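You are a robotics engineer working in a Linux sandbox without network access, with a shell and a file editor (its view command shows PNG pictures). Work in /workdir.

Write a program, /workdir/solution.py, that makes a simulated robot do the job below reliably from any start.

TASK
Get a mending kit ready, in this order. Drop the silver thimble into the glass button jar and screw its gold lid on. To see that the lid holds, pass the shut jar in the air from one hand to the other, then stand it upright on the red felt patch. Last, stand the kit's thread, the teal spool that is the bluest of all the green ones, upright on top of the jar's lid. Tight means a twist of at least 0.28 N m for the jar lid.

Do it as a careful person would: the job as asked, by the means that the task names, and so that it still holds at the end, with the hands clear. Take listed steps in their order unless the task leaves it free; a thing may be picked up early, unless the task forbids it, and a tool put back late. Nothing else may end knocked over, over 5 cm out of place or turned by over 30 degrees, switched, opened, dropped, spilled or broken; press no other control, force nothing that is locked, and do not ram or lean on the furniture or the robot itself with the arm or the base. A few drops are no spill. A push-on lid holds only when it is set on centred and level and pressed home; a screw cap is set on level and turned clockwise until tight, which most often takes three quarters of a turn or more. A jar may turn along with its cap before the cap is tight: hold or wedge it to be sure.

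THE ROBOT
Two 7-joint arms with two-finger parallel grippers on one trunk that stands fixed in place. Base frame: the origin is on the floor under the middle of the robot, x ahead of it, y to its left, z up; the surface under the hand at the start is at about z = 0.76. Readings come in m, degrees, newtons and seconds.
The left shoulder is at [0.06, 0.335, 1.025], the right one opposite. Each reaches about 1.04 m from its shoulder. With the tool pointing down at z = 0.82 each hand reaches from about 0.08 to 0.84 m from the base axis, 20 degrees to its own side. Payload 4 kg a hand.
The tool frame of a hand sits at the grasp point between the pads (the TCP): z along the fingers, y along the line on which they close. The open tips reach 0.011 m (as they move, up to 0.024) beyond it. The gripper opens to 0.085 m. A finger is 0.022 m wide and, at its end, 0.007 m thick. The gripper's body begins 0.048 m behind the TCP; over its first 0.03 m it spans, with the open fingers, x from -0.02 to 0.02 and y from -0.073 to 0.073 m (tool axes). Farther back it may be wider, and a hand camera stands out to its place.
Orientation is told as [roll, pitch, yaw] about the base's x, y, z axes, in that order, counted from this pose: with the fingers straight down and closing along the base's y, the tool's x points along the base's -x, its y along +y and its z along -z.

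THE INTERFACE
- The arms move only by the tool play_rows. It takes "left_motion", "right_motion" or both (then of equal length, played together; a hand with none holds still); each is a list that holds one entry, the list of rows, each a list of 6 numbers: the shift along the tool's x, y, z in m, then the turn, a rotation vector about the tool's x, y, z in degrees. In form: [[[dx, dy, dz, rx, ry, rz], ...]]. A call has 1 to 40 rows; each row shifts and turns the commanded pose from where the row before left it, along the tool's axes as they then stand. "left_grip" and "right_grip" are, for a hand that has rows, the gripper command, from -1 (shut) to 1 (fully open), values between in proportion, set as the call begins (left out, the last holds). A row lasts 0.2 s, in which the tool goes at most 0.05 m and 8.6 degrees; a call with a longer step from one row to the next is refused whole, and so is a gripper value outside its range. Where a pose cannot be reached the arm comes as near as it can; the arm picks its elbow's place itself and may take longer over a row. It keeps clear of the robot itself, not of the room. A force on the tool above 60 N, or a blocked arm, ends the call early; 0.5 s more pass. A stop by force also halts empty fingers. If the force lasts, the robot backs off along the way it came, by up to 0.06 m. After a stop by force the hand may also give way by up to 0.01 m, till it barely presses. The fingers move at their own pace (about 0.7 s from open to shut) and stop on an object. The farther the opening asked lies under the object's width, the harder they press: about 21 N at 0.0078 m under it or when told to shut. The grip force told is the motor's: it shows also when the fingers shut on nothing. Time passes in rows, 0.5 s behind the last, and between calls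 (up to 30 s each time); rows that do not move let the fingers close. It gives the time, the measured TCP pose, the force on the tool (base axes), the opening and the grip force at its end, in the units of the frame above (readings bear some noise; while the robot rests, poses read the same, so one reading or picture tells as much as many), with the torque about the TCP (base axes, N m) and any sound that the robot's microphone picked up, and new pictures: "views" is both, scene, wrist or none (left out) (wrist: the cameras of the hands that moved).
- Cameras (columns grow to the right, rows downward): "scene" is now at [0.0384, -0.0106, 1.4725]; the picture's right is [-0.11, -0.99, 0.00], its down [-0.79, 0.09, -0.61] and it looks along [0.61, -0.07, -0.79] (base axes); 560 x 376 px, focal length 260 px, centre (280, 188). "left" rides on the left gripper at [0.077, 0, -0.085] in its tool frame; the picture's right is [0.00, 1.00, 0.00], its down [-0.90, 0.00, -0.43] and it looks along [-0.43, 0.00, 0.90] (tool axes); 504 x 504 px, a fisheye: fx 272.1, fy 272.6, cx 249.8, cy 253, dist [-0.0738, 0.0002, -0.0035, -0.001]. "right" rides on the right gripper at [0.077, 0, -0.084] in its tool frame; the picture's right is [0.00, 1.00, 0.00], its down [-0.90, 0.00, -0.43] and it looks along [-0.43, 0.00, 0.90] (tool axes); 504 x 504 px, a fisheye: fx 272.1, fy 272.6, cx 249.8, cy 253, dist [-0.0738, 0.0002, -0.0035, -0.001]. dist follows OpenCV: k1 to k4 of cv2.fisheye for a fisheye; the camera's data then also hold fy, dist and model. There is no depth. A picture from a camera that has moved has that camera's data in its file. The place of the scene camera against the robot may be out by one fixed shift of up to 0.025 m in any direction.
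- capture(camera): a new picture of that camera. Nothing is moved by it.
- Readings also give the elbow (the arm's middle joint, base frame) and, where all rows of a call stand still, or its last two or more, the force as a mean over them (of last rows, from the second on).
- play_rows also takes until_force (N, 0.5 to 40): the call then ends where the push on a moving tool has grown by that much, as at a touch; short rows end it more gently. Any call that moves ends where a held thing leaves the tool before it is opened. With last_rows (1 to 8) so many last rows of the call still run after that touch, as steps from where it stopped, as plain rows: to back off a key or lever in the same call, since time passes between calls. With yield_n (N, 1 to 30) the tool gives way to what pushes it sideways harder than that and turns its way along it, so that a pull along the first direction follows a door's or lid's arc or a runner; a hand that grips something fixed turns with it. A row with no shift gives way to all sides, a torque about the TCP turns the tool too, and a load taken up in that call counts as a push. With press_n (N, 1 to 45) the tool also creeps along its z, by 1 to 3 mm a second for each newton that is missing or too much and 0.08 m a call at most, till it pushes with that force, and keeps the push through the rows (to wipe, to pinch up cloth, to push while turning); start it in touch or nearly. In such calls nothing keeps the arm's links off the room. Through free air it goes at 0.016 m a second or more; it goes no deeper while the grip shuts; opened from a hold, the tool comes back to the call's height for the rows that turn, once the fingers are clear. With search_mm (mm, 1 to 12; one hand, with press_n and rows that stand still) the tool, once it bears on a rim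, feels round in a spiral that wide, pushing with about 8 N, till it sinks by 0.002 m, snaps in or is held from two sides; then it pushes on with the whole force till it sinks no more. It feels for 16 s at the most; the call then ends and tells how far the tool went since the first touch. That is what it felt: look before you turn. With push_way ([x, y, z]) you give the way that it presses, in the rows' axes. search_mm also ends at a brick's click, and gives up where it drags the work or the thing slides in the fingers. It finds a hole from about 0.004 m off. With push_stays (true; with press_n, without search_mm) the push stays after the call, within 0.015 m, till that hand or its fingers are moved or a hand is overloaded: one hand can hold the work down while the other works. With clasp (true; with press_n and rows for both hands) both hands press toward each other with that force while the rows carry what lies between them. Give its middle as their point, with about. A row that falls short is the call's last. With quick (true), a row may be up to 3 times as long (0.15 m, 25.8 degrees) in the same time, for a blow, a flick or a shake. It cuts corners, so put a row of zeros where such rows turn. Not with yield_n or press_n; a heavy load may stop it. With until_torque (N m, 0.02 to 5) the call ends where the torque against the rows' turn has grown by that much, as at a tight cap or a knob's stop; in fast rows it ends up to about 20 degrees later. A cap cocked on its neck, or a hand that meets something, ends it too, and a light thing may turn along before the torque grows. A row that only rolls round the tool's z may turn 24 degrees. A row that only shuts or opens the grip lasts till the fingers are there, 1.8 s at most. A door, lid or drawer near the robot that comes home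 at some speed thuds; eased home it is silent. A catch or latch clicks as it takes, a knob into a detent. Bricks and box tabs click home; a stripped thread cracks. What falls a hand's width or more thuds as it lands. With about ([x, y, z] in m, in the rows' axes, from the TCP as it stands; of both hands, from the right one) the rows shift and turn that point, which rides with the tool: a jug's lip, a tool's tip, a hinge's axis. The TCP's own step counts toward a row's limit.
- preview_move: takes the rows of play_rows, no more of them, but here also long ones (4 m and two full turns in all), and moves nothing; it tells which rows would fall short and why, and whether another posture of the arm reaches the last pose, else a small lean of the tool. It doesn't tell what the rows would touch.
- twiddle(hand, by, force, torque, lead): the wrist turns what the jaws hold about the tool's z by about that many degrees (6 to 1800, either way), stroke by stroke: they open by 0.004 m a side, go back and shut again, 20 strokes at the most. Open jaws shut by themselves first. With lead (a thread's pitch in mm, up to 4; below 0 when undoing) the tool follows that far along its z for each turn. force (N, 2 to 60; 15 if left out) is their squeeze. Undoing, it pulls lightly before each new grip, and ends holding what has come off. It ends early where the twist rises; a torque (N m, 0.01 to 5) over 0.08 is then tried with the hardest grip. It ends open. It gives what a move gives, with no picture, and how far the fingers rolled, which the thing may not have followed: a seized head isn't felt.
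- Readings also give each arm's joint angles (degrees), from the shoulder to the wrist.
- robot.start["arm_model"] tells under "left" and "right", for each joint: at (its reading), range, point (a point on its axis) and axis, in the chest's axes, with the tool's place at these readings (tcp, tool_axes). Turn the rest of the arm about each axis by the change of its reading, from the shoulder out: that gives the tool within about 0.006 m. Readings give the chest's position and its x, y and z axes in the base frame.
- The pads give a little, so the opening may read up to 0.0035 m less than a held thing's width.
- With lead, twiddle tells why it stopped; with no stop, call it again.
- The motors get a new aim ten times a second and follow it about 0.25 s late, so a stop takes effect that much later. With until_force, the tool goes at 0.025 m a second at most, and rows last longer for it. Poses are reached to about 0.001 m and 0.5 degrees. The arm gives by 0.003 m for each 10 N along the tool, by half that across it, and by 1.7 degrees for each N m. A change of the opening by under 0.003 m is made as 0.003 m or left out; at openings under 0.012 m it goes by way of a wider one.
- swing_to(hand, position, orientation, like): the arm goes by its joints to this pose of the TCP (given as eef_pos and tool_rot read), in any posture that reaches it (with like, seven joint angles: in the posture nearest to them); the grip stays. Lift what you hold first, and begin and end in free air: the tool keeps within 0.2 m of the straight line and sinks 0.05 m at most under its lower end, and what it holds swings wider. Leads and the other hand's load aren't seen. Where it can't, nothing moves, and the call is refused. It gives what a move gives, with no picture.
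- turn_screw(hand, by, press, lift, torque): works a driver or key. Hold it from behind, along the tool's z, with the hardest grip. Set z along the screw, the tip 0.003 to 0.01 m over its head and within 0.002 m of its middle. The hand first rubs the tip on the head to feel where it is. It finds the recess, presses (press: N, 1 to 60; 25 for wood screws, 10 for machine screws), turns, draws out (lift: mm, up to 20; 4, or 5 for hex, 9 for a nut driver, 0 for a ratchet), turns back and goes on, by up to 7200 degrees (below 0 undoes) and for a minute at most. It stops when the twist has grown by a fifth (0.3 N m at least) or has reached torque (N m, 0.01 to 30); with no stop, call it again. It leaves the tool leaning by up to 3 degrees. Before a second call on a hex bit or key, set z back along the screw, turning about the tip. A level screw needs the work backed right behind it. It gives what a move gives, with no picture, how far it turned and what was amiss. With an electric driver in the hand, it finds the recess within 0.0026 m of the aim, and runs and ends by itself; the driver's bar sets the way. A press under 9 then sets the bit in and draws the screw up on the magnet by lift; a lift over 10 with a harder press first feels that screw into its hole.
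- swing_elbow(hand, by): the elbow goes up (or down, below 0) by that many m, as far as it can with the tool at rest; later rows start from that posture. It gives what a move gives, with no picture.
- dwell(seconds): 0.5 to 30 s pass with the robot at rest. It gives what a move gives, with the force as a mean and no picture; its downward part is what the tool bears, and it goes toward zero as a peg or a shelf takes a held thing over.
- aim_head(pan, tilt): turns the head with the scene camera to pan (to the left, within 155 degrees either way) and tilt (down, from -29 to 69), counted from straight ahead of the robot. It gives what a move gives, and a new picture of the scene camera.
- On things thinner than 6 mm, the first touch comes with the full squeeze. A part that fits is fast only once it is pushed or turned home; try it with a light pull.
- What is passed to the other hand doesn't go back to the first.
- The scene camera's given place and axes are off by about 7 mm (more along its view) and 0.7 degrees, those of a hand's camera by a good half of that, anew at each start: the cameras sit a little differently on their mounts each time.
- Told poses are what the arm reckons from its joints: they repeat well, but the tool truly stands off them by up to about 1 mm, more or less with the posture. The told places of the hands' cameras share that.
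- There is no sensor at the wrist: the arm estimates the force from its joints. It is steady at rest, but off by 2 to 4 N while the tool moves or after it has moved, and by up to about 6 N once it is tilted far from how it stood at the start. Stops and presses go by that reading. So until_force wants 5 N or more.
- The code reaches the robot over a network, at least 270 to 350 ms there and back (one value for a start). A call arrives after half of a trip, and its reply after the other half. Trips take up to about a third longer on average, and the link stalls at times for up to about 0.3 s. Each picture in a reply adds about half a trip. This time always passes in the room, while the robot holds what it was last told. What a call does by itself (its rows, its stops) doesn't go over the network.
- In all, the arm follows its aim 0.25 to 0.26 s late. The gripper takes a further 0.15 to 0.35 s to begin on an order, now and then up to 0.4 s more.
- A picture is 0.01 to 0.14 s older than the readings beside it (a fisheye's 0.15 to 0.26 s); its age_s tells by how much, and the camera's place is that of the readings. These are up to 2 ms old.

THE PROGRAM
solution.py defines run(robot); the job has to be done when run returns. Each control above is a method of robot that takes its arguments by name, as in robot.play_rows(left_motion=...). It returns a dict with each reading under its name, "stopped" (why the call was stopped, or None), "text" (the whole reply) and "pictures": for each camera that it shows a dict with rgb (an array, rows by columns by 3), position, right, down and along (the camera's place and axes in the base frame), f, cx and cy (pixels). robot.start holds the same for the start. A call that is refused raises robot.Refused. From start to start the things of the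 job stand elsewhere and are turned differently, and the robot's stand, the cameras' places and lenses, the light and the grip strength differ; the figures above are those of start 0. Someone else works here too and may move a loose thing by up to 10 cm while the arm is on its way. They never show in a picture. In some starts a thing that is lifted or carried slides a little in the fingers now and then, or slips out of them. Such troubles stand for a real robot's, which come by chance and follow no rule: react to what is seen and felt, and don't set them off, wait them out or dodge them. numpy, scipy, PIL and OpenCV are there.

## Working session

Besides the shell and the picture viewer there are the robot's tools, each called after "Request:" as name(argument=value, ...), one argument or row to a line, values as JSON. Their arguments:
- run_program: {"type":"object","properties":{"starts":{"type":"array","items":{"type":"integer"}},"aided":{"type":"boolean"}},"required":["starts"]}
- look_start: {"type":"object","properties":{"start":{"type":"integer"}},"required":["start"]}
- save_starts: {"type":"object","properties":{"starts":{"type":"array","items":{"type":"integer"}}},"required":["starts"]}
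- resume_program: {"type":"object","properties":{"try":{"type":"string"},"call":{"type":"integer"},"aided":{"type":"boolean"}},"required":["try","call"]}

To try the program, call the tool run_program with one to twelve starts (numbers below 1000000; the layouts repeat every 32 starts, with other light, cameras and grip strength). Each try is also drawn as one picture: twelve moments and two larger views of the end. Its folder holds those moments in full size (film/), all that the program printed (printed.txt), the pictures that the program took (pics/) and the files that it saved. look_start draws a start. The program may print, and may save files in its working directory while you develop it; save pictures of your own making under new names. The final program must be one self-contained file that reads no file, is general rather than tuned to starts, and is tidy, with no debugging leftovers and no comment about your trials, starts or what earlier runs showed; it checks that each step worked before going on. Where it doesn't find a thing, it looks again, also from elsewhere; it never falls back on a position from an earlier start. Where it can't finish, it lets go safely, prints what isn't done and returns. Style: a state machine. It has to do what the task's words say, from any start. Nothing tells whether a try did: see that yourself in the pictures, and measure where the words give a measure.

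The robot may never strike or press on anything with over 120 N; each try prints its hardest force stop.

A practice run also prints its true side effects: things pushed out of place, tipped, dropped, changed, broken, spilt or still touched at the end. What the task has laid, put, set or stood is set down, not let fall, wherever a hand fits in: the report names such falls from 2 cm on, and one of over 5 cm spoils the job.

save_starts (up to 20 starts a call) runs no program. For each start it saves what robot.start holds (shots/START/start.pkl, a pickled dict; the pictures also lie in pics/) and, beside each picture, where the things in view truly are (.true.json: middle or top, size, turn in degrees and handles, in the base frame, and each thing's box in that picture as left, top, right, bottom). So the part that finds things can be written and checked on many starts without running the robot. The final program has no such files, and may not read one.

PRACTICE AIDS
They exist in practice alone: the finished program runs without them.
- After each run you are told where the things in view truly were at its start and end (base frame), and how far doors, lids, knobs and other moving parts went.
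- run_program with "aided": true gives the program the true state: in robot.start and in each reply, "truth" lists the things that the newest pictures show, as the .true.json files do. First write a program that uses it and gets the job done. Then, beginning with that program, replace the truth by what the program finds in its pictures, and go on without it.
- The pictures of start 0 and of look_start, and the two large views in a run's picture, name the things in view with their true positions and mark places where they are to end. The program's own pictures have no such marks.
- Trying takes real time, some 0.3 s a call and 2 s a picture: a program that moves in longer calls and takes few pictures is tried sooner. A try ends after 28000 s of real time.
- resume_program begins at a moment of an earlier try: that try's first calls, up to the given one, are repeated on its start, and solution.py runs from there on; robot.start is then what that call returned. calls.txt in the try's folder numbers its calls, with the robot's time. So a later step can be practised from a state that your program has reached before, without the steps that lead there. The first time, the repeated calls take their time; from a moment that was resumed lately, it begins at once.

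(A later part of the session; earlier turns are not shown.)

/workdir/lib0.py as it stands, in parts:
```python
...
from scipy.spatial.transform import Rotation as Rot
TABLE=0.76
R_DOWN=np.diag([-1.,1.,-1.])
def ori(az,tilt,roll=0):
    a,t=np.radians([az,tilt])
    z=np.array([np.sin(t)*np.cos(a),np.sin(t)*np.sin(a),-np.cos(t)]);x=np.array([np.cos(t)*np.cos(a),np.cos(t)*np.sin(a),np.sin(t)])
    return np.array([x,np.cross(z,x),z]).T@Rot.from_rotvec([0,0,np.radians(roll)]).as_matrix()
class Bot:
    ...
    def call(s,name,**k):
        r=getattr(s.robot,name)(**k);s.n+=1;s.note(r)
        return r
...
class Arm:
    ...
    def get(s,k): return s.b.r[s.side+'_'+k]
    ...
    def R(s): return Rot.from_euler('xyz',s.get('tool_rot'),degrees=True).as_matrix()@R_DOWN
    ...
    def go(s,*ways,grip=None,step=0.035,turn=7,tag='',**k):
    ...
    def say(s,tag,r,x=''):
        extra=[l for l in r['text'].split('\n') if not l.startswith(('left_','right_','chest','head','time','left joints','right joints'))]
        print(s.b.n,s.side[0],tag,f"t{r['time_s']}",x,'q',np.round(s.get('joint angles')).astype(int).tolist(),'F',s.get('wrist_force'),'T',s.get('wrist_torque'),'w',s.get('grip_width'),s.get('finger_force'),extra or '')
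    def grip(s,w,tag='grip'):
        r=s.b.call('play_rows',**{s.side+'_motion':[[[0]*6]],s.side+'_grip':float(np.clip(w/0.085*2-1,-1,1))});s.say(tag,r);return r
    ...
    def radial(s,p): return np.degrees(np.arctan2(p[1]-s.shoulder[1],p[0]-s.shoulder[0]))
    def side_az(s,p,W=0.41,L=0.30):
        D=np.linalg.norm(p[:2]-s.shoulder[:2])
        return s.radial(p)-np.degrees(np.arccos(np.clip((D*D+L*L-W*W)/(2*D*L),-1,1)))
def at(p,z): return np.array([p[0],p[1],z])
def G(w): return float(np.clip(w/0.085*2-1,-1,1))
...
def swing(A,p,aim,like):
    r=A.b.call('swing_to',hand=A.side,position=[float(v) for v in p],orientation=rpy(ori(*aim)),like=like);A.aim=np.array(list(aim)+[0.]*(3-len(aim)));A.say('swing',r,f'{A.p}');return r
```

View /workdir/v/a.png

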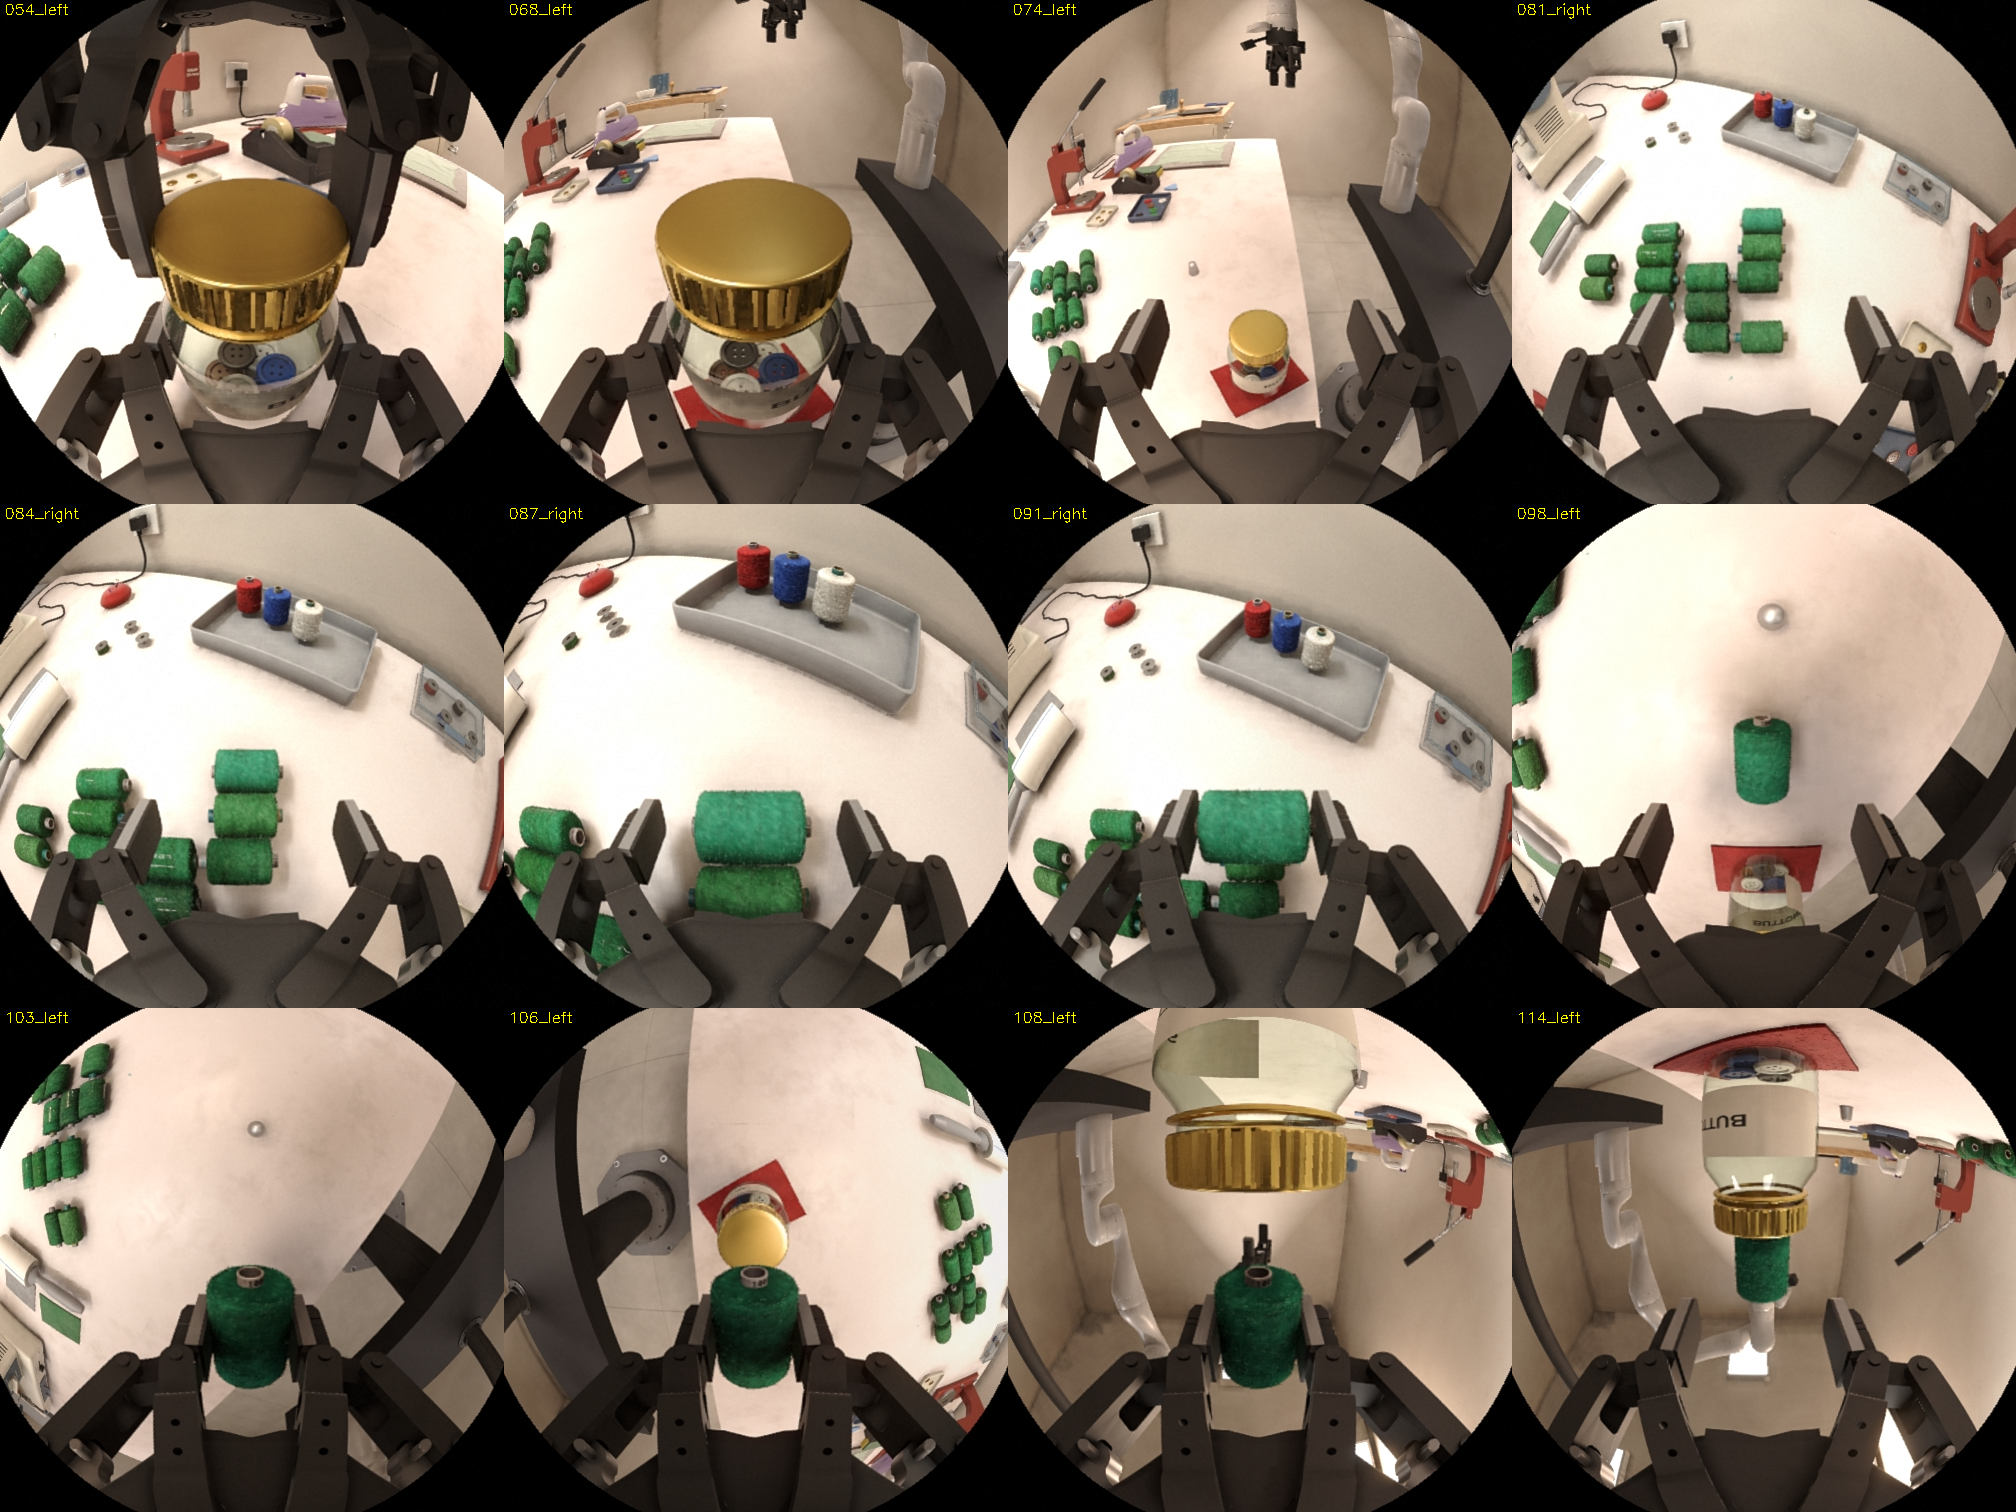

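```bash
cd /workdir; cat > vis0.py <<'E'
import numpy as np,cv2,pickle,json,glob
def proj(pic,P):
    v=(np.asarray(P,float)-pic['position'])@np.array([pic['right'],pic['down'],pic['along']]).T
    if 'dist' in pic:
        r=np.hypot(v[...,0],v[...,1]);t=np.arctan2(r,v[...,2]);k=pic['dist']
        s=t*(1+t*t*(k[0]+t*t*(k[1]+t*t*(k[2]+t*t*k[3]))))/np.maximum(r,1e-9)
    else: s=1/np.maximum(v[...,2],1e-6)
    return np.stack([pic['cx']+pic['f']*v[...,0]*s,pic['cy']+pic.get('fy',pic['f'])*v[...,1]*s],-1)
def top(pic,z,x0,x1,y0,y1,res):
    X,Y=np.meshgrid(np.arange(x1,x0,-res),np.arange(y1,y0,-res),indexing='ij')
    uv=proj(pic,np.stack([X,Y,np.full_like(X,z)],-1)).astype(np.float32)
    return cv2.remap(pic['rgb'],uv[...,0],uv[...,1],cv2.INTER_CUBIC)
def load(s):
    d=pickle.load(open(f'shots/{s}/start.pkl','rb'));th={}
    for f in glob.glob(f'shots/{s}/pics/*.true.json'):
        for t in json.load(open(f))['things']:
            if t['name']=='thread spool' and t['tilt']!=90: continue
            th[t['name']]=t
    return d,th
E
python3 - <<'E'
from vis0 import *
from lib0 import *
np.set_printoptions(precision=4,suppress=True,linewidth=200)
for s in range(0,8):
    d,th=load(s)
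    for h in('left','right'):
        p=d['pictures'][h];R=Rot.from_euler('xyz',d[h+'_tool_rot'],degrees=True).as_matrix()@R_DOWN
        if s<4 or h=='left':print(s,h,R.T@(p['position']-d[h+'_eef_pos']),R.T@p['along'],p['f'],p['fy'],p['cx'],p['cy'],p['dist'],p['rgb'].shape)
ims=[]
for s,c in((31,'left'),(13,'left'),(31,'scene'),(13,'right')):
    d,th=load(s);im=top(d['pictures'][c],0.76,0.2,1.2,-0.6,0.9,0.002)[...,::-1].copy()
    for x in np.arange(0.3,1.2,0.1):
        for y in np.arange(-0.5,0.9,0.1): cv2.circle(im,(int((0.9-y)/0.002),int((1.2-x)/0.002)),2 if abs(y)>0.01 else 4,(255,0,255),-1)
    ims.append(im)
cv2.imwrite('v/a.png',np.vstack([np.hstack(ims[:2]),np.hstack(ims[2:])]))
E
```

```text
0 left [ 0.0764  0.0007 -0.0833] [-0.4311 -0.0005  0.9023] 272.1 272.6 249.8 253.0 [-0.0738  0.0002 -0.0035 -0.001 ] (504, 504, 3)
0 right [ 0.0764 -0.0003 -0.0839] [-0.4312 -0.0003  0.9023] 272.1 272.6 249.8 253.0 [-0.0738  0.0002 -0.0035 -0.001 ] (504, 504, 3)
1 left [ 0.0768  0.0003 -0.0838] [-0.431  -0.0006  0.9023] 272.1 272.6 249.8 253.0 [-0.0738  0.0002 -0.0035 -0.001 ] (504, 504, 3)
1 right [ 0.0766 -0.     -0.0843] [-0.4316 -0.0006  0.9021] 272.1 272.6 249.8 253.0 [-0.0738  0.0002 -0.0035 -0.001 ] (504, 504, 3)
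2 left [ 0.0777  0.0007 -0.0834] [-0.429  -0.0003  0.9033] 272.1 272.6 249.8 253.0 [-0.0738  0.0002 -0.0035 -0.001 ] (504, 504, 3)
2 right [ 0.0761  0.0002 -0.0843] [-0.4287  0.0001  0.9035] 272.1 272.6 249.8 253.0 [-0.0738  0.0002 -0.0035 -0.001 ] (504, 504, 3)
3 left [ 0.0775 -0.0002 -0.084 ] [-0.43   -0.0013  0.9028] 272.1 272.6 249.8 253.0 [-0.0738  0.0002 -0.0035 -0.001 ] (504, 504, 3)
3 right [ 0.0771  0.0004 -0.0845] [-0.4299 -0.0012  0.9029] 272.1 272.6 249.8 253.0 [-0.0738  0.0002 -0.0035 -0.001 ] (504, 504, 3)
4 left [ 0.0768  0.0008 -0.0837] [-0.4301  0.0031  0.9028] 272.1 272.6 249.8 253.0 [-0.0738  0.0002 -0.0035 -0.001 ] (504, 504, 3)
5 left [ 0.0763 -0.0006 -0.0835] [-0.4305  0.      0.9026] 272.1 272.6 249.8 253.0 [-0.0738  0.0002 -0.0035 -0.001 ] (504, 504, 3)
6 left [ 0.0776  0.0009 -0.0834] [-0.4303 -0.0011  0.9026] 272.1 272.6 249.8 253.0 [-0.0738  0.0002 -0.0035 -0.001 ] (504, 504, 3)
7 left [ 0.0767 -0.0012 -0.0832] [-0.4311  0.0003  0.9023] 272.1 272.6 249.8 253.0 [-0.0738  0.0002 -0.0035 -0.001 ] (504, 504, 3)
```

View /workdir/v/a.png

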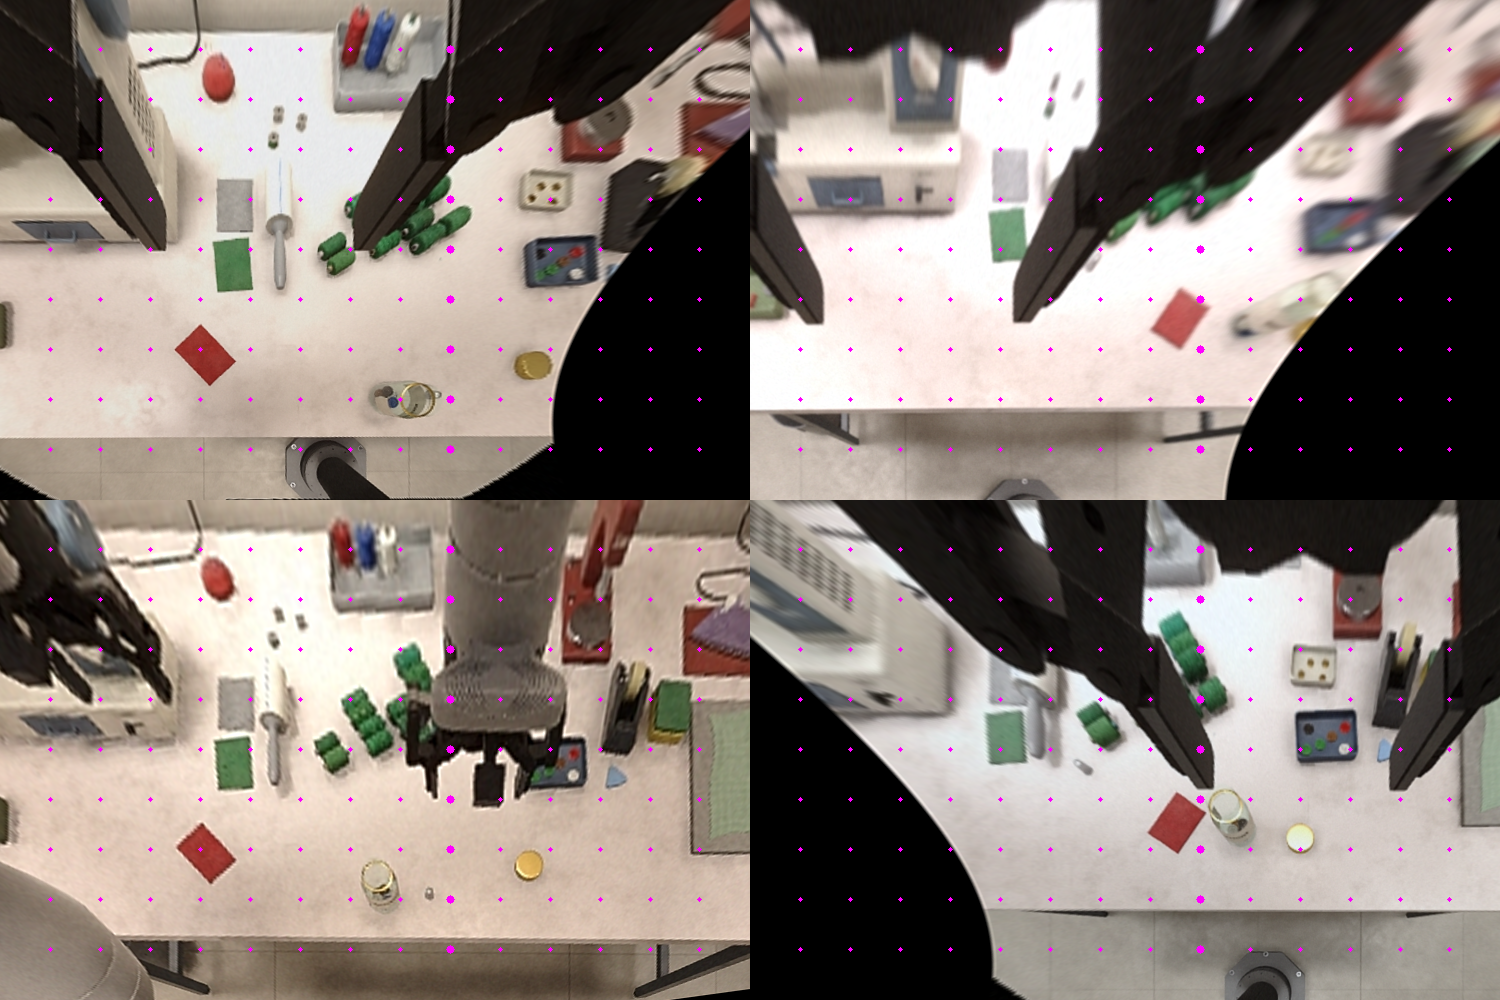

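```bash
cd /workdir; df -h . | tail -1; cat > ex3.py <<'E'
class Stop(Exception): pass
def wrist(A,p,aim): return np.linalg.norm(p-0.31*ori(*aim[:2])[:,2]-A.shoulder)
def clear(p,aim,w,jar):
    pts=[(0,s*(w/2+0.006),z,0.012) for s in(-1,1) for z in(0.015,-0.01)]+[(0,s*0.055,z,0.02) for s in(-1,1) for z in(-0.045,-0.08)]+[(0,0,z,0.045) for z in(-0.1,-0.15,-0.2)]+[(0.08,0,-0.1,0.028)]
    pts=np.array(pts);P=p+pts[:,:3]@ori(*aim).T
    return np.min(np.hypot(np.maximum(np.linalg.norm(P[:,:2]-jar[:2],axis=1)-0.032,0),np.maximum(P[:,2]-0.86,0))-pts[:,3])
def choose(A,p,w,jar,up=0.13):
    best=None
    for t in range(0,46,5):
        for d in range(-105,106,15):
            aim=(A.radial(p)+d,t)
            if wrist(A,p+[0,0,up],aim)>0.71: continue
            c=t*1.0+abs(d)*0.05-(0 if jar is None else min(clear(p,aim,w,jar),0.03)*2000)
            if best is None or c<best[0]:best=(c,aim)
    return best[1]
def run(robot):
    b=Bot(robot);L,R=b.L,b.R;log=[];T={}
    def note(r):
        b.r.update(r);seen=set()
        for t in r.get('truth',[]):
            n=t['name']
            if n in seen or (n=='thread spool' and (t['size'][0]!=0.035 or t['centre'][0]>1.03)) or (n=='felt patch' and t['centre'][0]>0.64): continue
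            seen.add(n)
            if n in T and n in('button jar','jar lid','thimble','felt patch','thread spool') and n not in held and np.linalg.norm(np.array(T[n]['centre'])-t['centre'])>0.004: print('#MOVED',n,T[n]['centre'],t['centre'],t['yaw'],t['tilt'],'call',b.n)
            T[n]=t
        for n,(A,o) in list(held.items()):
            if A is None or n not in seen: continue
            c=A.R.T@(np.array(T[n]['centre'])-A.p)
            if o is not None and np.linalg.norm(c-o)>0.002: print('#SLID',n,np.round((c-o)*1000,1),'tilt',T[n]['tilt'],T[n]['centre'],'call',b.n,'w',A.get('grip_width'),r.get('stopped'))
            held[n]=(A,c)
    held={};note(robot.start);b.note=note;b.truth=T
    def look(A,tag):
        r=b.call('capture',camera=A.side);p=r['pictures'][A.side]
        log.append(dict(tag=tag,cam=A.side,position=p['position'].tolist(),tcp=A.p.tolist(),R=A.R.tolist(),w=A.get('grip_width'),truth={k:dict(v) for k,v in T.items() if k!='button'}))
        json.dump(log,open('log.json','w'))
    def need(A,w,what):
        if abs(A.get('grip_width')-w)>0.006:
            print('#LOST',what,A.get('grip_width'));b.call('dwell',seconds=2);look(A,'lost');print('#',T[what]);raise Stop
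    PARK={'left':((0.36,0.45,1.05),(0,0)),'right':((0.36,-0.45,1.05),(0,0))}
    try:
        for A in(L,R): A.go(PARK[A.side]);look(A,'park')
        th,jar=b.t('thimble'),b.t('button jar')
        A=min((L,R),key=lambda A:max(np.linalg.norm((p-A.shoulder)[:2]) for p in(th,jar)))
        for k in range(3):
            th=b.t('thimble');g=at(th,0.787);aim=choose(A,g,0.05,b.t('button jar'));z=ori(*aim)[:,2]
            A.go((g-0.09*z+[0,0,0.05],aim),(g-0.08*z,None));look(A,'thimble')
            if np.linalg.norm(b.t('thimble')-th)<0.003:break
        g=th-0.016*z+[0,0,0.0002*aim[1]]
        A.go((g,None),grip=G(0.05),step=0.02);A.grip(0);held['thimble']=(A,None);need(A,0.018,'thimble')
        A.go((at(g,0.92),None),step=0.02);need(A,0.018,'thimble')
        for k in range(3):
            jar=b.t('button jar');aim=choose(A,at(jar,0.92),0,None,0);z=ori(*aim)[:,2]
            A.go((at(jar,0.905)-0.02*z,aim));need(A,0.018,'thimble');look(A,'jar')
            if np.linalg.norm(b.t('button jar')-jar)<0.003:break
        A.go((at(jar,0.870)-0.016*z,None),step=0.01);need(A,0.018,'thimble');look(A,'release');held['thimble']=(None,None);A.grip(0.03)
        A.go((at(jar,0.905)-0.02*z,None),grip=1);look(A,'dropped')
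        A.go(PARK[A.side])
        L.go(((0.45,0.2,1.08),(-20,0)));swing(L,(0.55,0.12,1.02),(-65,77),[5,50,0,115,60,-60,0])
        for k in range(3):
            lid=b.t('jar lid');g=at(lid,0.784);aim=choose(R,g,0.085,b.t('button jar'))
            R.go((at(g,0.93),aim),(at(g,0.86),None));look(R,'lid')
            if np.linalg.norm(b.t('jar lid')-lid)<0.003:break
        R.go((g,None),step=0.015);R.grip(0);held['jar lid']=(R,None);need(R,0.054,'jar lid')
        R.go((at(g,0.92),None),((0.45,-0.38,0.93),None),step=0.025);need(R,0.054,'jar lid');look(R,'lid held')
        for k in range(3):
            jar=b.t('button jar');az=L.side_az(jar,0.37);z=ori(az,77)[:,2];g=at(jar,0.805)
            L.go((g-0.09*z+[0,0,0.12],(az,77)),(g-0.09*z+[0,0,0.02],None));look(L,'side')
            if np.linalg.norm(b.t('button jar')-jar)<0.003:break
        L.go((g-0.06*z,None),(g,None),step=0.015);L.grip(0);need(L,0.063,'button jar')
        d=np.linalg.norm((jar-R.shoulder)[:2])
        if d>0.66:
            held['button jar']=(L,None);held['jar lid']=(R,None)
            jar=jar+at(R.shoulder-jar,0)/d*(d-0.62);az=L.side_az(jar,0.37);z=ori(az,77)[:,2];g=at(jar,0.805)
            L.go((L.p+[0,0,0.015],None),(g+[0,0,0.015],(az,77)),step=0.015);need(L,0.063,'button jar');L.go((g-[0,0,0.005],None),step=0.004,until_force=6);del held['button jar']
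        jar=b.t('button jar');lo=max(az-45,R.radial(jar)-158)
        R.go((at(jar,0.93)-0.02*ori(az+45,0)[:,0],(az+45,0)),step=0.025);need(R,0.054,'jar lid');look(R,'ring');look(L,'ring')
        o=held['jar lid'][1];c=jar-R.R@o
        R.go((at(c,0.89),None));R.go((at(c,0.862),None),step=0.003,until_force=6,tag='touch');need(R,0.054,'jar lid')
        if b.t('jar lid')[2]>0.861:
            r=b.call('play_rows',right_motion=[[[0]*6]*3],press_n=8,search_mm=6);R.say('search',r)
        look(L,'seated');held['jar lid']=(None,None)
        for i in range(8):
            r=b.call('play_rows',right_motion=[[[0,0,0,0,0,5]]*int((az+45-lo)/5)],press_n=4,until_torque=0.7);R.say('turn',r);print('   ',T['jar lid']['yaw']-T['button jar']['yaw'],T['jar lid']['centre'],L.get('wrist_torque'))
            if r['stopped']:break
            R.grip(0.068);R.go((at(jar,0.873),(az+45,0)));R.grip(0)
        R.grip(0.068);R.go((at(jar,0.868),(az+30,0)));R.grip(0);look(L,'shut');R.say('before',b.r);L.say('before',b.r)
        r=b.call('play_rows',right_motion=[[[0,0,0,0,0,2]]*12],until_torque=0.8);R.say('turn',r);L.say('',r);print('   ',T['jar lid']['yaw']-T['button jar']['yaw'],T['jar lid']['centre'])
        L.grip(0.085);L.go((g-0.06*z,None));held['button jar']=(R,None);held['thimble']=(None,None)
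        R.go((at(jar,0.868+0.06),None),step=0.015);need(R,0.054,'button jar')
        L.go((g-0.06*z+[0,0,0.06],None));look(L,'air');need(R,0.054,'button jar')
        L.go((g+[0,0,0.06],None),step=0.015);L.grip(0);held['button jar']=(L,None);R.grip(0.085)
        R.go((at(jar,0.98),None),PARK['right']);need(L,0.063,'button jar')
        pa=b.t('felt patch');az=L.side_az(pa,0.37);M=ori(az,77)
        L.go((at(pa-0.08*M[:,2]+0.11*M[:,1]*np.sign(M[:2,1]@(L.p-pa)[:2]),0.88),(az,77)),step=0.02,turn=4);need(L,0.063,'button jar');look(L,'patch')
        pa=b.t('felt patch');L.go((at(pa,0.85),None),step=0.02);look(L,'over patch');pa=b.t('felt patch');L.go((at(pa,0.83),None),step=0.02);need(L,0.063,'button jar')
        L.go((at(pa,0.795),None),step=0.004,until_force=6);del held['button jar']
        L.grip(0.085);z=L.R[:,2];L.go((L.p-0.08*z,None),(L.p-0.08*z+[0,0,0.06],None));look(L,'stood')
        L.go((at(L.p,1.02),None),((0.55,0.12,1.02),(-65,77)));swing(L,(0.45,0.2,1.08),(-20,0),[20,10,0,90,0,80,0]);look(L,'mid');L.go(PARK['left'])
        R.go(((0.66,-0.03,1.0),(20,45)));look(R,'spools')
        for k in range(3):
            sp=b.t('thread spool');a=(T['thread spool']['yaw']+60)%180-60
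            t=next(t for t in range(0,66,2) if wrist(R,sp+[0,0,0.01],(a,t))<0.722 or t==64);x,_,z=ori(a,t).T
            R.go((sp-0.12*z+[0,0,0.05],(a,t)),(sp-0.08*z+[0,0,0.02],None));look(R,'spool')
            if np.linalg.norm(b.t('thread spool')-sp)<0.003:break
        g=sp+0.005*x-0.010*z
        R.go((g-0.05*z,None),(g,None),step=0.01);R.grip(0);held['thread spool']=(R,None);need(R,0.056,'thread spool')
        R.go((g+[0,0,0.06]-0.04*z,None),step=0.015);need(R,0.056,'thread spool');look(R,'spool held')
        jar=b.t('button jar');s=np.array([jar[0]*0+0.53,-0.06 if jar[1]>0.12 else -0.13,0.778]);x,_,z=ori(-10,0).T;g=s+0.005*x-0.010*z
        R.go((g+[0,0,0.10],(-10,0)),(g+[0,0,0.02],None),step=0.02);need(R,0.056,'thread spool')
        R.go((g+[0,0,-0.008],None),step=0.004,until_force=6);del held['thread spool']
        R.grip(0.075);R.go((at(R.p,0.95),None),PARK['right'],grip=1)
        for k in range(3):
            s=b.t('thread spool');a=(T['thread spool']['yaw']+90+45)%180-45
            L.go((at(s,0.93),(a,0)),(at(s,0.86),None));look(L,'spool2')
            if np.linalg.norm(b.t('thread spool')-s)<0.003:break
        L.go((at(s,0.787),None),step=0.015);L.grip(0);held['thread spool']=(L,None);need(L,0.035,'thread spool')
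        jar=b.t('button jar');az=L.side_az(jar)+180
        L.go((at(s,0.93),None),step=0.02);need(L,0.035,'thread spool');L.go((at(jar,0.96)-0.02*ori(az,0)[:,0],(az,0)));need(L,0.035,'thread spool');look(L,'over jar')
        jar=b.t('button jar');c=jar-ori(az,-90)@held['thread spool'][1]
        L.go((at(c,0.93),(az,-90)));need(L,0.035,'thread spool');look(L,'level');c=jar-ori(az,-90)@held['thread spool'][1]
        L.go((at(c,0.91),None));L.go((at(c,0.875),None),step=0.003,until_force=5);del held['thread spool']
        L.grip(0.06);z=L.R[:,2];L.go((L.p-0.09*z,None),step=0.015);look(L,'after');L.go((L.p+[0,0,0.12],None))
        print('#END',[(T[n]['centre'],T[n]['tilt']) for n in('felt patch','button jar','thread spool')])
    except Stop: pass
    open('out.txt','w').write('x')
E
sed -i 's/        print(s.b.n,s.side\[0\],tag/        LOG.append(" ".join(map(str,(s.b.n,s.side[0],tag/; s/s.get(.finger_force.),extra or ..)$/s.get("finger_force"),extra or ""))))/' lib0.py; sed -i 's/^TABLE=0.76/TABLE=0.76;LOG=[]/' lib0.py; grep -n "LOG" lib0.py
sed -i "s/    open('out.txt','w').write('x')/    finally: open('out.txt','w').write('\\\\n'.join(LOG))/" ex3.py; tail -2 ex3.py
cat lib0.py ex3.py > solution.py; python3 -m py_compile solution.py
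```

```text
/dev/vda        252G  1.5G   80G   2% /
3:TABLE=0.76;LOG=[]
55:        LOG.append(" ".join(map(str,(s.b.n,s.side[0],tag,f"t{r['time_s']}",x,'q',np.round(s.get('joint angles')).astype(int).tolist(),'F',s.get('wrist_force'),'T',s.get('wrist_torque'),'w',s.get('grip_width'),s.get("finger_force"),extra or ""))))
    except Stop: pass
    finally: open('out.txt','w').write('\n'.join(LOG))
```

Request:
run_program(
  starts=[0,2,3],
  aided=true,
)

```text
start 0: the program ran to its end; ended at 230 s after 101 calls; force stops 0; side effects: none; picture: runs/010_start0/film.png
truly, at the start (base frame, m): thimble middle [0.43, -0.006, 0.771], turned 147.0 degrees; button jar middle [0.606, 0.101, 0.809], turned 63.0 degrees; felt patch middle [0.552, 0.223, 0.761], turned -32.0 degrees; thread spool middle [0.858, 0.089, 0.778], turned 31.0 degrees; jar lid middle [0.47, -0.15, 0.767], turned -90.0 degrees; button middle [0.647, -0.162, 0.766], turned -90.0 degrees; button middle [0.658, -0.189, 0.766], turned -40.0 degrees; button middle [0.649, -0.237, 0.766], turned 10.0 degrees; button tray middle [0.67, -0.2, 0.769], turned -87.0 degrees; button middle [0.599, 0.112, 0.769], turned -177.0 degrees; button middle [0.674, -0.212, 0.766], turned 110.0 degrees; button middle [0.689, -0.166, 0.766], turned 60.0 degrees; button middle [0.6, 0.089, 0.769], turned -137.0 degrees; snap press lever middle [0.862, -0.26, 1.07], turned to -0.0 degrees (shut 0.0, open 32.0)
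truly, at the end (base frame, m): thimble middle [0.547, 0.22, 0.785], turned 174.0 degrees; button jar middle [0.551, 0.224, 0.812], turned 42.0 degrees; felt patch middle [0.552, 0.223, 0.761], turned -32.0 degrees; thread spool middle [0.55, 0.224, 0.892], turned -10.0 degrees; jar lid middle [0.551, 0.224, 0.857], turned -53.0 degrees; button middle [0.549, 0.238, 0.772], turned 162.0 degrees; button middle [0.538, 0.229, 0.769], turned 82.0 degrees; button middle [0.562, 0.234, 0.769], turned 42.0 degrees; button middle [0.542, 0.215, 0.772], turned -158.0 degrees; button middle [0.565, 0.22, 0.772], turned -118.0 degrees; lint roller middle [0.719, 0.346, 0.785], turned 1.0 degrees; moss green thread spool middle [0.668, 0.228, 0.775], turned 34.0 degrees; forest green thread spool middle [0.696, 0.245, 0.775], turned 33.0 degrees; felt patch middle [0.671, 0.435, 0.761], turned -85.0 degrees; forest green thread spool middle [0.701, 0.144, 0.775], turned 33.0 degrees; lint roller drum middle [0.778, 0.347, 0.785], turned to 0.0 degrees (shut 0.0, open 360.0)
truly, parts that move: snap press lever turns from 0 (shut) to 32 (open) degrees: -0 at the start, -0 to -0 on the way, -0 at the end; stitch length dial turns from -60 (shut) to 60 (open) degrees: -20 at the start, -20 to -20 on the way, -20 at the end; stitch pattern dial turns from -60 (shut) to 60 (open) degrees: -60 at the start, -60 to -60 on the way, -60 at the end; lint roller drum turns from 0 (shut) to 360 (open) degrees: 0 at the start, 0 to 0 on the way, 0 at the end
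    84.0 [0.545, 0.051, 0.856] [-0.01, 0.23, 0.12]
    -6.0 [0.545, 0.051, 0.855] [-0.02, 0.24, 0.12]
    -92.0 [0.545, 0.052, 0.854] [-0.04, 0.17, 0.44]
    -96.0 [0.543, 0.054, 0.854]
#END [([0.552, 0.223, 0.761], 0), ([0.551, 0.224, 0.812], 0), ([0.55, 0.224, 0.892], 0)]

start 2: the program ran to its end; ended at 223 s after 99 calls; force stops 0; side effects: none; picture: runs/010_start2/film.png
truly, at the start (base frame, m): thimble middle [0.662, 0.189, 0.771], turned -111.0 degrees; button jar middle [0.624, -0.056, 0.809], turned 145.0 degrees; felt patch middle [0.483, 0.41, 0.761], turned -97.0 degrees; thread spool middle [0.908, 0.039, 0.778], turned 31.0 degrees; jar lid middle [0.52, -0.2, 0.767], turned -90.0 degrees; button middle [0.612, -0.062, 0.769], turned -95.0 degrees; button middle [0.625, -0.042, 0.769], turned -15.0 degrees; button middle [0.635, -0.064, 0.769], turned -55.0 degrees; button middle [0.697, -0.212, 0.766], turned -90.0 degrees; button middle [0.708, -0.239, 0.766], turned -40.0 degrees; button middle [0.699, -0.287, 0.766], turned 10.0 degrees; button tray middle [0.72, -0.25, 0.769], turned -87.0 degrees; button middle [0.739, -0.216, 0.766], turned 60.0 degrees; button middle [0.724, -0.262, 0.766], turned 110.0 degrees
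truly, at the end (base frame, m): thimble middle [0.498, 0.408, 0.785], turned -161.0 degrees; button jar middle [0.483, 0.41, 0.812], turned 138.0 degrees; felt patch middle [0.483, 0.41, 0.761], turned -97.0 degrees; thread spool middle [0.483, 0.41, 0.892], turned -13.0 degrees; jar lid middle [0.483, 0.41, 0.857], turned -13.0 degrees; button middle [0.486, 0.424, 0.772], turned -22.0 degrees; button middle [0.469, 0.407, 0.772], turned -102.0 degrees; button middle [0.473, 0.42, 0.769], turned 138.0 degrees; button middle [0.494, 0.401, 0.772], turned -62.0 degrees; stitch length dial middle [0.794, 0.551, 0.978], turned to -20.0 degrees (shut -60.0, open 60.0); stitch pattern dial middle [0.794, 0.551, 0.895], turned to -60.0 degrees (shut -60.0, open 60.0); power switch middle [0.756, 0.561, 0.796], slid to 0.0 (shut 0.0, open 0.022); felt patch middle [0.721, 0.385, 0.761], turned -85.0 degrees; handwheel middle [0.855, 0.481, 0.975], turned to -0.0 degrees (shut 0.0, open 360.0); lint roller middle [0.769, 0.296, 0.785], turned 1.0 degrees; tailors chalk middle [0.702, -0.37, 0.763], turned -70.0 degrees
truly, parts that move: lint roller drum turns from 0 (shut) to 360 (open) degrees: 0 at the start, 0 to 0 on the way, 0 at the end; stitch pattern dial turns from -60 (shut) to 60 (open) degrees: -60 at the start, -60 to -60 on the way, -60 at the end; power switch slides from 0 (shut) to 22 (open) mm: 0 at the start, 0 to 0 on the way, 0 at the end; stitch length dial turns from -60 (shut) to 60 (open) degrees: -20 at the start, -20 to -20 on the way, -20 at the end; handwheel turns from 0 (shut) to 360 (open) degrees: -0 at the start, -0 to -0 on the way, -0 at the end; bobbin winder lever slides from 0 (shut) to 20 (open) mm: 0 at the start, 0 to 0 on the way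, 0 at the end; accessory drawer slides from 0 (shut) to 65 (open) mm: 0 at the start, 0 to 0 on the way, 0 at the end
    30.0 [0.623, -0.056, 0.856] [0.17, 0.22, 0.21]
    -60.0 [0.624, -0.056, 0.855] [0.22, 0.5, 0.32]
    -146.0 [0.623, -0.056, 0.854] [0.29, 0.13, 0.44]
    -151.0 [0.623, -0.056, 0.854]
#END [([0.483, 0.41, 0.761], 0), ([0.483, 0.41, 0.812], 0), ([0.483, 0.41, 0.892], 0)]

start 3: the program ran to its end; ended at 213 s after 94 calls; force stops 0; side effects: none; picture: runs/010_start3/film.png
truly, at the start (base frame, m): thimble middle [0.469, 0.128, 0.771], turned 104.0 degrees; button jar middle [0.463, -0.137, 0.809], turned 14.0 degrees; felt patch middle [0.42, 0.258, 0.761], turned 176.0 degrees; thread spool middle [0.858, -0.011, 0.778], turned 31.0 degrees; jar lid middle [0.47, -0.25, 0.767], turned -90.0 degrees; button middle [0.45, -0.14, 0.769], turned 174.0 degrees; button middle [0.473, -0.147, 0.769], turned -146.0 degrees; button middle [0.467, -0.124, 0.769], turned 134.0 degrees; button middle [0.453, -0.127, 0.766], turned 54.0 degrees; moss green thread spool middle [0.668, 0.128, 0.775], turned 34.0 degrees; forest green thread spool middle [0.696, 0.145, 0.775], turned 33.0 degrees; button middle [0.647, -0.262, 0.766], turned -90.0 degrees; forest green thread spool middle [0.701, 0.044, 0.775], turned 33.0 degrees; lint roller middle [0.719, 0.246, 0.785], turned 1.0 degrees
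truly, at the end (base frame, m): button jar middle [0.421, 0.259, 0.812], turned 10.0 degrees; felt patch middle [0.42, 0.258, 0.761], turned 176.0 degrees; thread spool middle [0.53, -0.044, 0.778], turned -10.0 degrees; jar lid middle [0.421, 0.259, 0.857], turned 6.0 degrees; taped bottle green thread spool middle [0.709, -0.034, 0.777], turned 34.0 degrees; forest green thread spool middle [0.701, 0.044, 0.775], turned 33.0 degrees; leaf green thread spool middle [0.74, -0.081, 0.777], turned 33.0 degrees; taped bottle green thread spool middle [0.736, -0.014, 0.777], turned 34.0 degrees; forest green thread spool middle [0.728, 0.058, 0.775], turned 33.0 degrees; moss green thread spool middle [0.668, 0.128, 0.775], turned 34.0 degrees; button middle [0.647, -0.262, 0.766], turned -90.0 degrees; taped jade green thread spool middle [0.764, 0.006, 0.777], turned 34.0 degrees; taped forest green thread spool middle [0.754, 0.076, 0.776], turned 33.0 degrees; forest green thread spool middle [0.696, 0.145, 0.775], turned 33.0 degrees; jade green thread spool middle [0.795, -0.042, 0.778], turned 32.0 degrees; button middle [0.689, -0.266, 0.766], turned 60.0 degrees
truly, parts that move: stitch length dial turns from -60 (shut) to 60 (open) degrees: -20 at the start, -20 to -20 on the way, -20 at the end; stitch pattern dial turns from -60 (shut) to 60 (open) degrees: -60 at the start, -60 to -60 on the way, -60 at the end; power switch slides from 0 (shut) to 22 (open) mm: 0 at the start, 0 to 0 on the way, 0 at the end; bobbin winder lever slides from 0 (shut) to 20 (open) mm: 0 at the start, 0 to 0 on the way, 0 at the end; bobbin winder shaft turns from 0 (shut) to 360 (open) degrees: 0 at the start, 0 to 0 on the way, 0 at the end; speed slider slides from 0 (shut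) to 40 (open) mm: 0 at the start, 0 to 0 on the way, 0 at the end; lint roller drum turns from 0 (shut) to 360 (open) degrees: 0 at the start, 0 to 0 on the way, 0 at the end
    -184.0 [0.464, -0.136, 0.856] [0.38, 0.17, -0.13]
    87.0 [0.464, -0.137, 0.855] [0.47, 0.04, 0.01]
    -3.0 [0.464, -0.137, 0.854] [0.37, -0.03, -0.3]
    -3.0 [0.464, -0.136, 0.854] [0.24, 0.06, 0.19]
    -3.0 [0.462, -0.136, 0.854]
#LOST thread spool 0.0
# {'name': 'thread spool', 'centre': [0.53, -0.044, 0.778], 'size': [0.035, 0.035, 0.056], 'yaw': -10.0, 'tilt': 90, 'foot_top_z': [0.753, 0.802]}
```

```bash
cd /workdir; tail -14 runs/010_start3/out.txt | cut -c1-200; echo; python3 - <<'E'
import json
for e in json.load(open('runs/010_start3/log.json'))[-5:]: print(e['tag'],e['tcp'],e['truth']['thread spool'])
E
grep -n "turn\|before" runs/010_start3/out.txt | cut -c1-200; ls runs/010_start3/pics/*.png | xargs -n1 basename | tail -4
```

```text
75 l  t169.3 err [-0.5 -0.2  0.4] 0.2 q [-6, 2, 17, 104, -1, 74, 23] F [-0.6, 0.2, 0.4] T [0.13, 0.01, 0.07] w 0.0851 0.0 
76 r  t173.3 err [-0.4 -0.2 -0.8] 0.3 q [52, 30, 34, 98, -44, 15, 30] F [-2.5, -2.3, 0.3] T [0.13, -0.07, 0.27] w 0.0851 0.1 
78 r  t176.2 err [ 2.1 -0.9  2. ] 0.3 q [28, 64, 31, 42, -41, 54, 28] F [-2.0, -0.7, -0.2] T [0.14, -0.23, 0.04] w 0.0851 0.1 
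80 r  t179.3 err [-1.2  0.  -0.2] 0.1 q [26, 76, 30, 27, -41, 54, 23] F [-1.8, -1.0, -0.6] T [0.12, -0.27, 0.12] w 0.0851 0.0 
81 r grip t181.5  q [26, 76, 30, 27, -41, 54, 23] F [-1.9, -0.8, -0.5] T [0.11, -0.27, 0.09] w 0.056 26.2 
82 r  t183.7 err [ 0.3  0.1 -0.9] 0.1 q [26, 67, 30, 31, -38, 60, 23] F [-2.4, -1.0, 0.7] T [0.04, -0.2, 0.06] w 0.056 25.6 
84 r  t189.1 err [0.7 0.1 0.3] 0.1 q [53, 52, 43, 84, -38, 59, -11] F [-0.4, -0.8, 1.0] T [0.03, -0.03, -0.03] w 0.056 25.6 
85 r  t191.5 err [0.1 0.2 9.8] 0.4 q [52, 53, 42, 85, -40, 57, -10] F [0.0, -1.2, 0.9] T [0.06, 0.05, -0.11] w 0.056 25.9 ["stopped in row 8 (right hand): the force on the tool changed by as much as w
86 r grip t193.0  q [52, 53, 42, 85, -39, 57, -10] F [0.2, -0.9, 0.7] T [0.04, 0.08, -0.11] w 0.0755 0.0 
87 r  t197.6 err [-0.8 -1.  -1.3] 0.4 q [36, 2, 61, 105, -2, 74, 26] F [-0.1, 0.0, -0.4] T [0.07, 0.03, -0.16] w 0.0851 0.1 
88 l  t202.3 err [ 0.1 -0.4 -0.9] 0.2 q [44, 50, 10, 64, -8, 66, -115] F [-0.5, -1.5, 1.2] T [0.25, 0.08, 0.19] w 0.0851 0.0 
90 l  t204.8 err [-0.3  0.3 -0.2] 0.2 q [44, 55, 10, 68, -9, 58, -114] F [-3.1, -0.2, -0.4] T [0.03, -0.29, 0.25] w 0.0851 0.1 
91 l grip t206.8  q [44, 55, 10, 68, -9, 58, -114] F [-3.1, -0.3, -0.2] T [0.02, -0.28, 0.25] w 0.0352 26.2 
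92 l  t209.4 err [0.8 1.3 0.8] 0.5 q [44, 46, 11, 58, -8, 77, -114] F [-0.5, -1.2, -0.6] T [0.28, 0.06, -0.02] w 0.0 21.4 ['heard: thud', 'stopped in row 8 (left hand): the held thing left the tool; t

spools [0.6596, -0.0302, 0.9992] {'name': 'thread spool', 'centre': [0.858, -0.011, 0.778], 'size': [0.035, 0.035, 0.056], 'yaw': 31.0, 'tilt': 90, 'foot_top_z': [0.76, 0.795]}
spool [0.8279, -0.0312, 0.8706] {'name': 'thread spool', 'centre': [0.858, -0.011, 0.778], 'size': [0.035, 0.035, 0.056], 'yaw': 31.0, 'tilt': 90, 'foot_top_z': [0.76, 0.795]}
spool held [0.842, -0.0207, 0.8836] {'name': 'thread spool', 'centre': [0.842, -0.022, 0.87], 'size': [0.035, 0.035, 0.056], 'yaw': 31.0, 'tilt': 90, 'foot_top_z': [0.852, 0.888]}
spool2 [0.5281, -0.0604, 0.8591] {'name': 'thread spool', 'centre': [0.528, -0.06, 0.778], 'size': [0.035, 0.035, 0.056], 'yaw': -10.0, 'tilt': 90, 'foot_top_z': [0.754, 0.802]}
lost [0.5289, -0.0588, 0.9308] {'name': 'thread spool', 'centre': [0.53, -0.044, 0.778], 'size': [0.035, 0.035, 0.056], 'yaw': -10.0, 'tilt': 90, 'foot_top_z': [0.753, 0.802]}
24:36 r turn t81.8  q [71, 58, 86, 103, -59, 80, -91] F [0.1, -0.5, 2.9] T [0.0, 0.02, 0.0] w 0.0536 24.1 
28:40 r turn t93.4  q [70, 56, 83, 103, -57, 77, -92] F [-0.5, 2.1, 4.4] T [0.09, 0.05, 0.14] w 0.0544 25.5 
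32:44 r turn t105.9  q [70, 54, 80, 103, -56, 75, -93] F [0.1, 0.9, 3.4] T [0.26, 0.09, 0.42] w 0.0536 25.8 
36:48 r turn t114.9  q [65, 43, 64, 103, -43, 63, -26] F [0.3, 0.2, 0.2] T [0.16, 0.03, -0.22] w 0.0536 24.0 ['stopped in row 4 (right hand): the torque grew by the amount asked; the commanded pose is
40:52 r before t119.4  q [64, 44, 64, 103, -44, 63, -28] F [-0.3, -0.6, 3.0] T [0.12, 0.0, -0.07] w 0.0536 25.5 ['taken']
41:52 l before t119.4  q [16, 69, -16, 116, 49, -67, 13] F [-1.9, 0.3, 1.9] T [0.36, 0.15, 0.08] w 0.0632 26.1 ['taken']
42:53 r turn t121.4  q [64, 44, 64, 103, -44, 63, -30] F [0.1, -0.2, 1.7] T [0.05, 0.03, -0.07] w 0.0536 25.9 ['stopped in row 3 (right hand): the torque grew by the amount asked; the commanded pose i
104_right.png
108_right.png
116_left.png
121_left.png
```

```bash
cd /workdir; python3 - <<'E'
s=open('ex3.py').read()
s=s.replace("PARK={'left':((0.36,0.45,1.05),(0,0)),'right':((0.36,-0.45,1.05),(0,0))}","PARK={'left':((0.46,0.45,1.03),(10,0)),'right':((0.46,-0.45,1.03),(-10,0))}")
s=s.replace("A.go(PARK[A.side]);look(A,'park')","A.go(PARK[A.side]);A.say('elbow',b.call('swing_elbow',hand=A.side,by=0.2));look(A,'park')")
s=s.replace(";print('   ',T['jar lid']['yaw']-T['button jar']['yaw'],T['jar lid']['centre'],L.get('wrist_torque'))",";LOG.append(str(T['jar lid']['yaw']-T['button jar']['yaw']))")
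s=s.replace(";print('   ',T['jar lid']['yaw']-T['button jar']['yaw'],T['jar lid']['centre'])",";LOG.append(str(T['jar lid']['yaw']-T['button jar']['yaw']))")
s=s.replace("print('#LOST',what,A.get('grip_width'));","print('#LOST',what,A.get('grip_width'),A.p,LOG[-1][-200:]);")
s=s.replace("        print('#END',","        LOG.append('end');print('#END',")
open('ex3.py','w').write(s)
E
cat lib0.py ex3.py > solution.py; python3 -m py_compile solution.py
```

```text
(no output)
```

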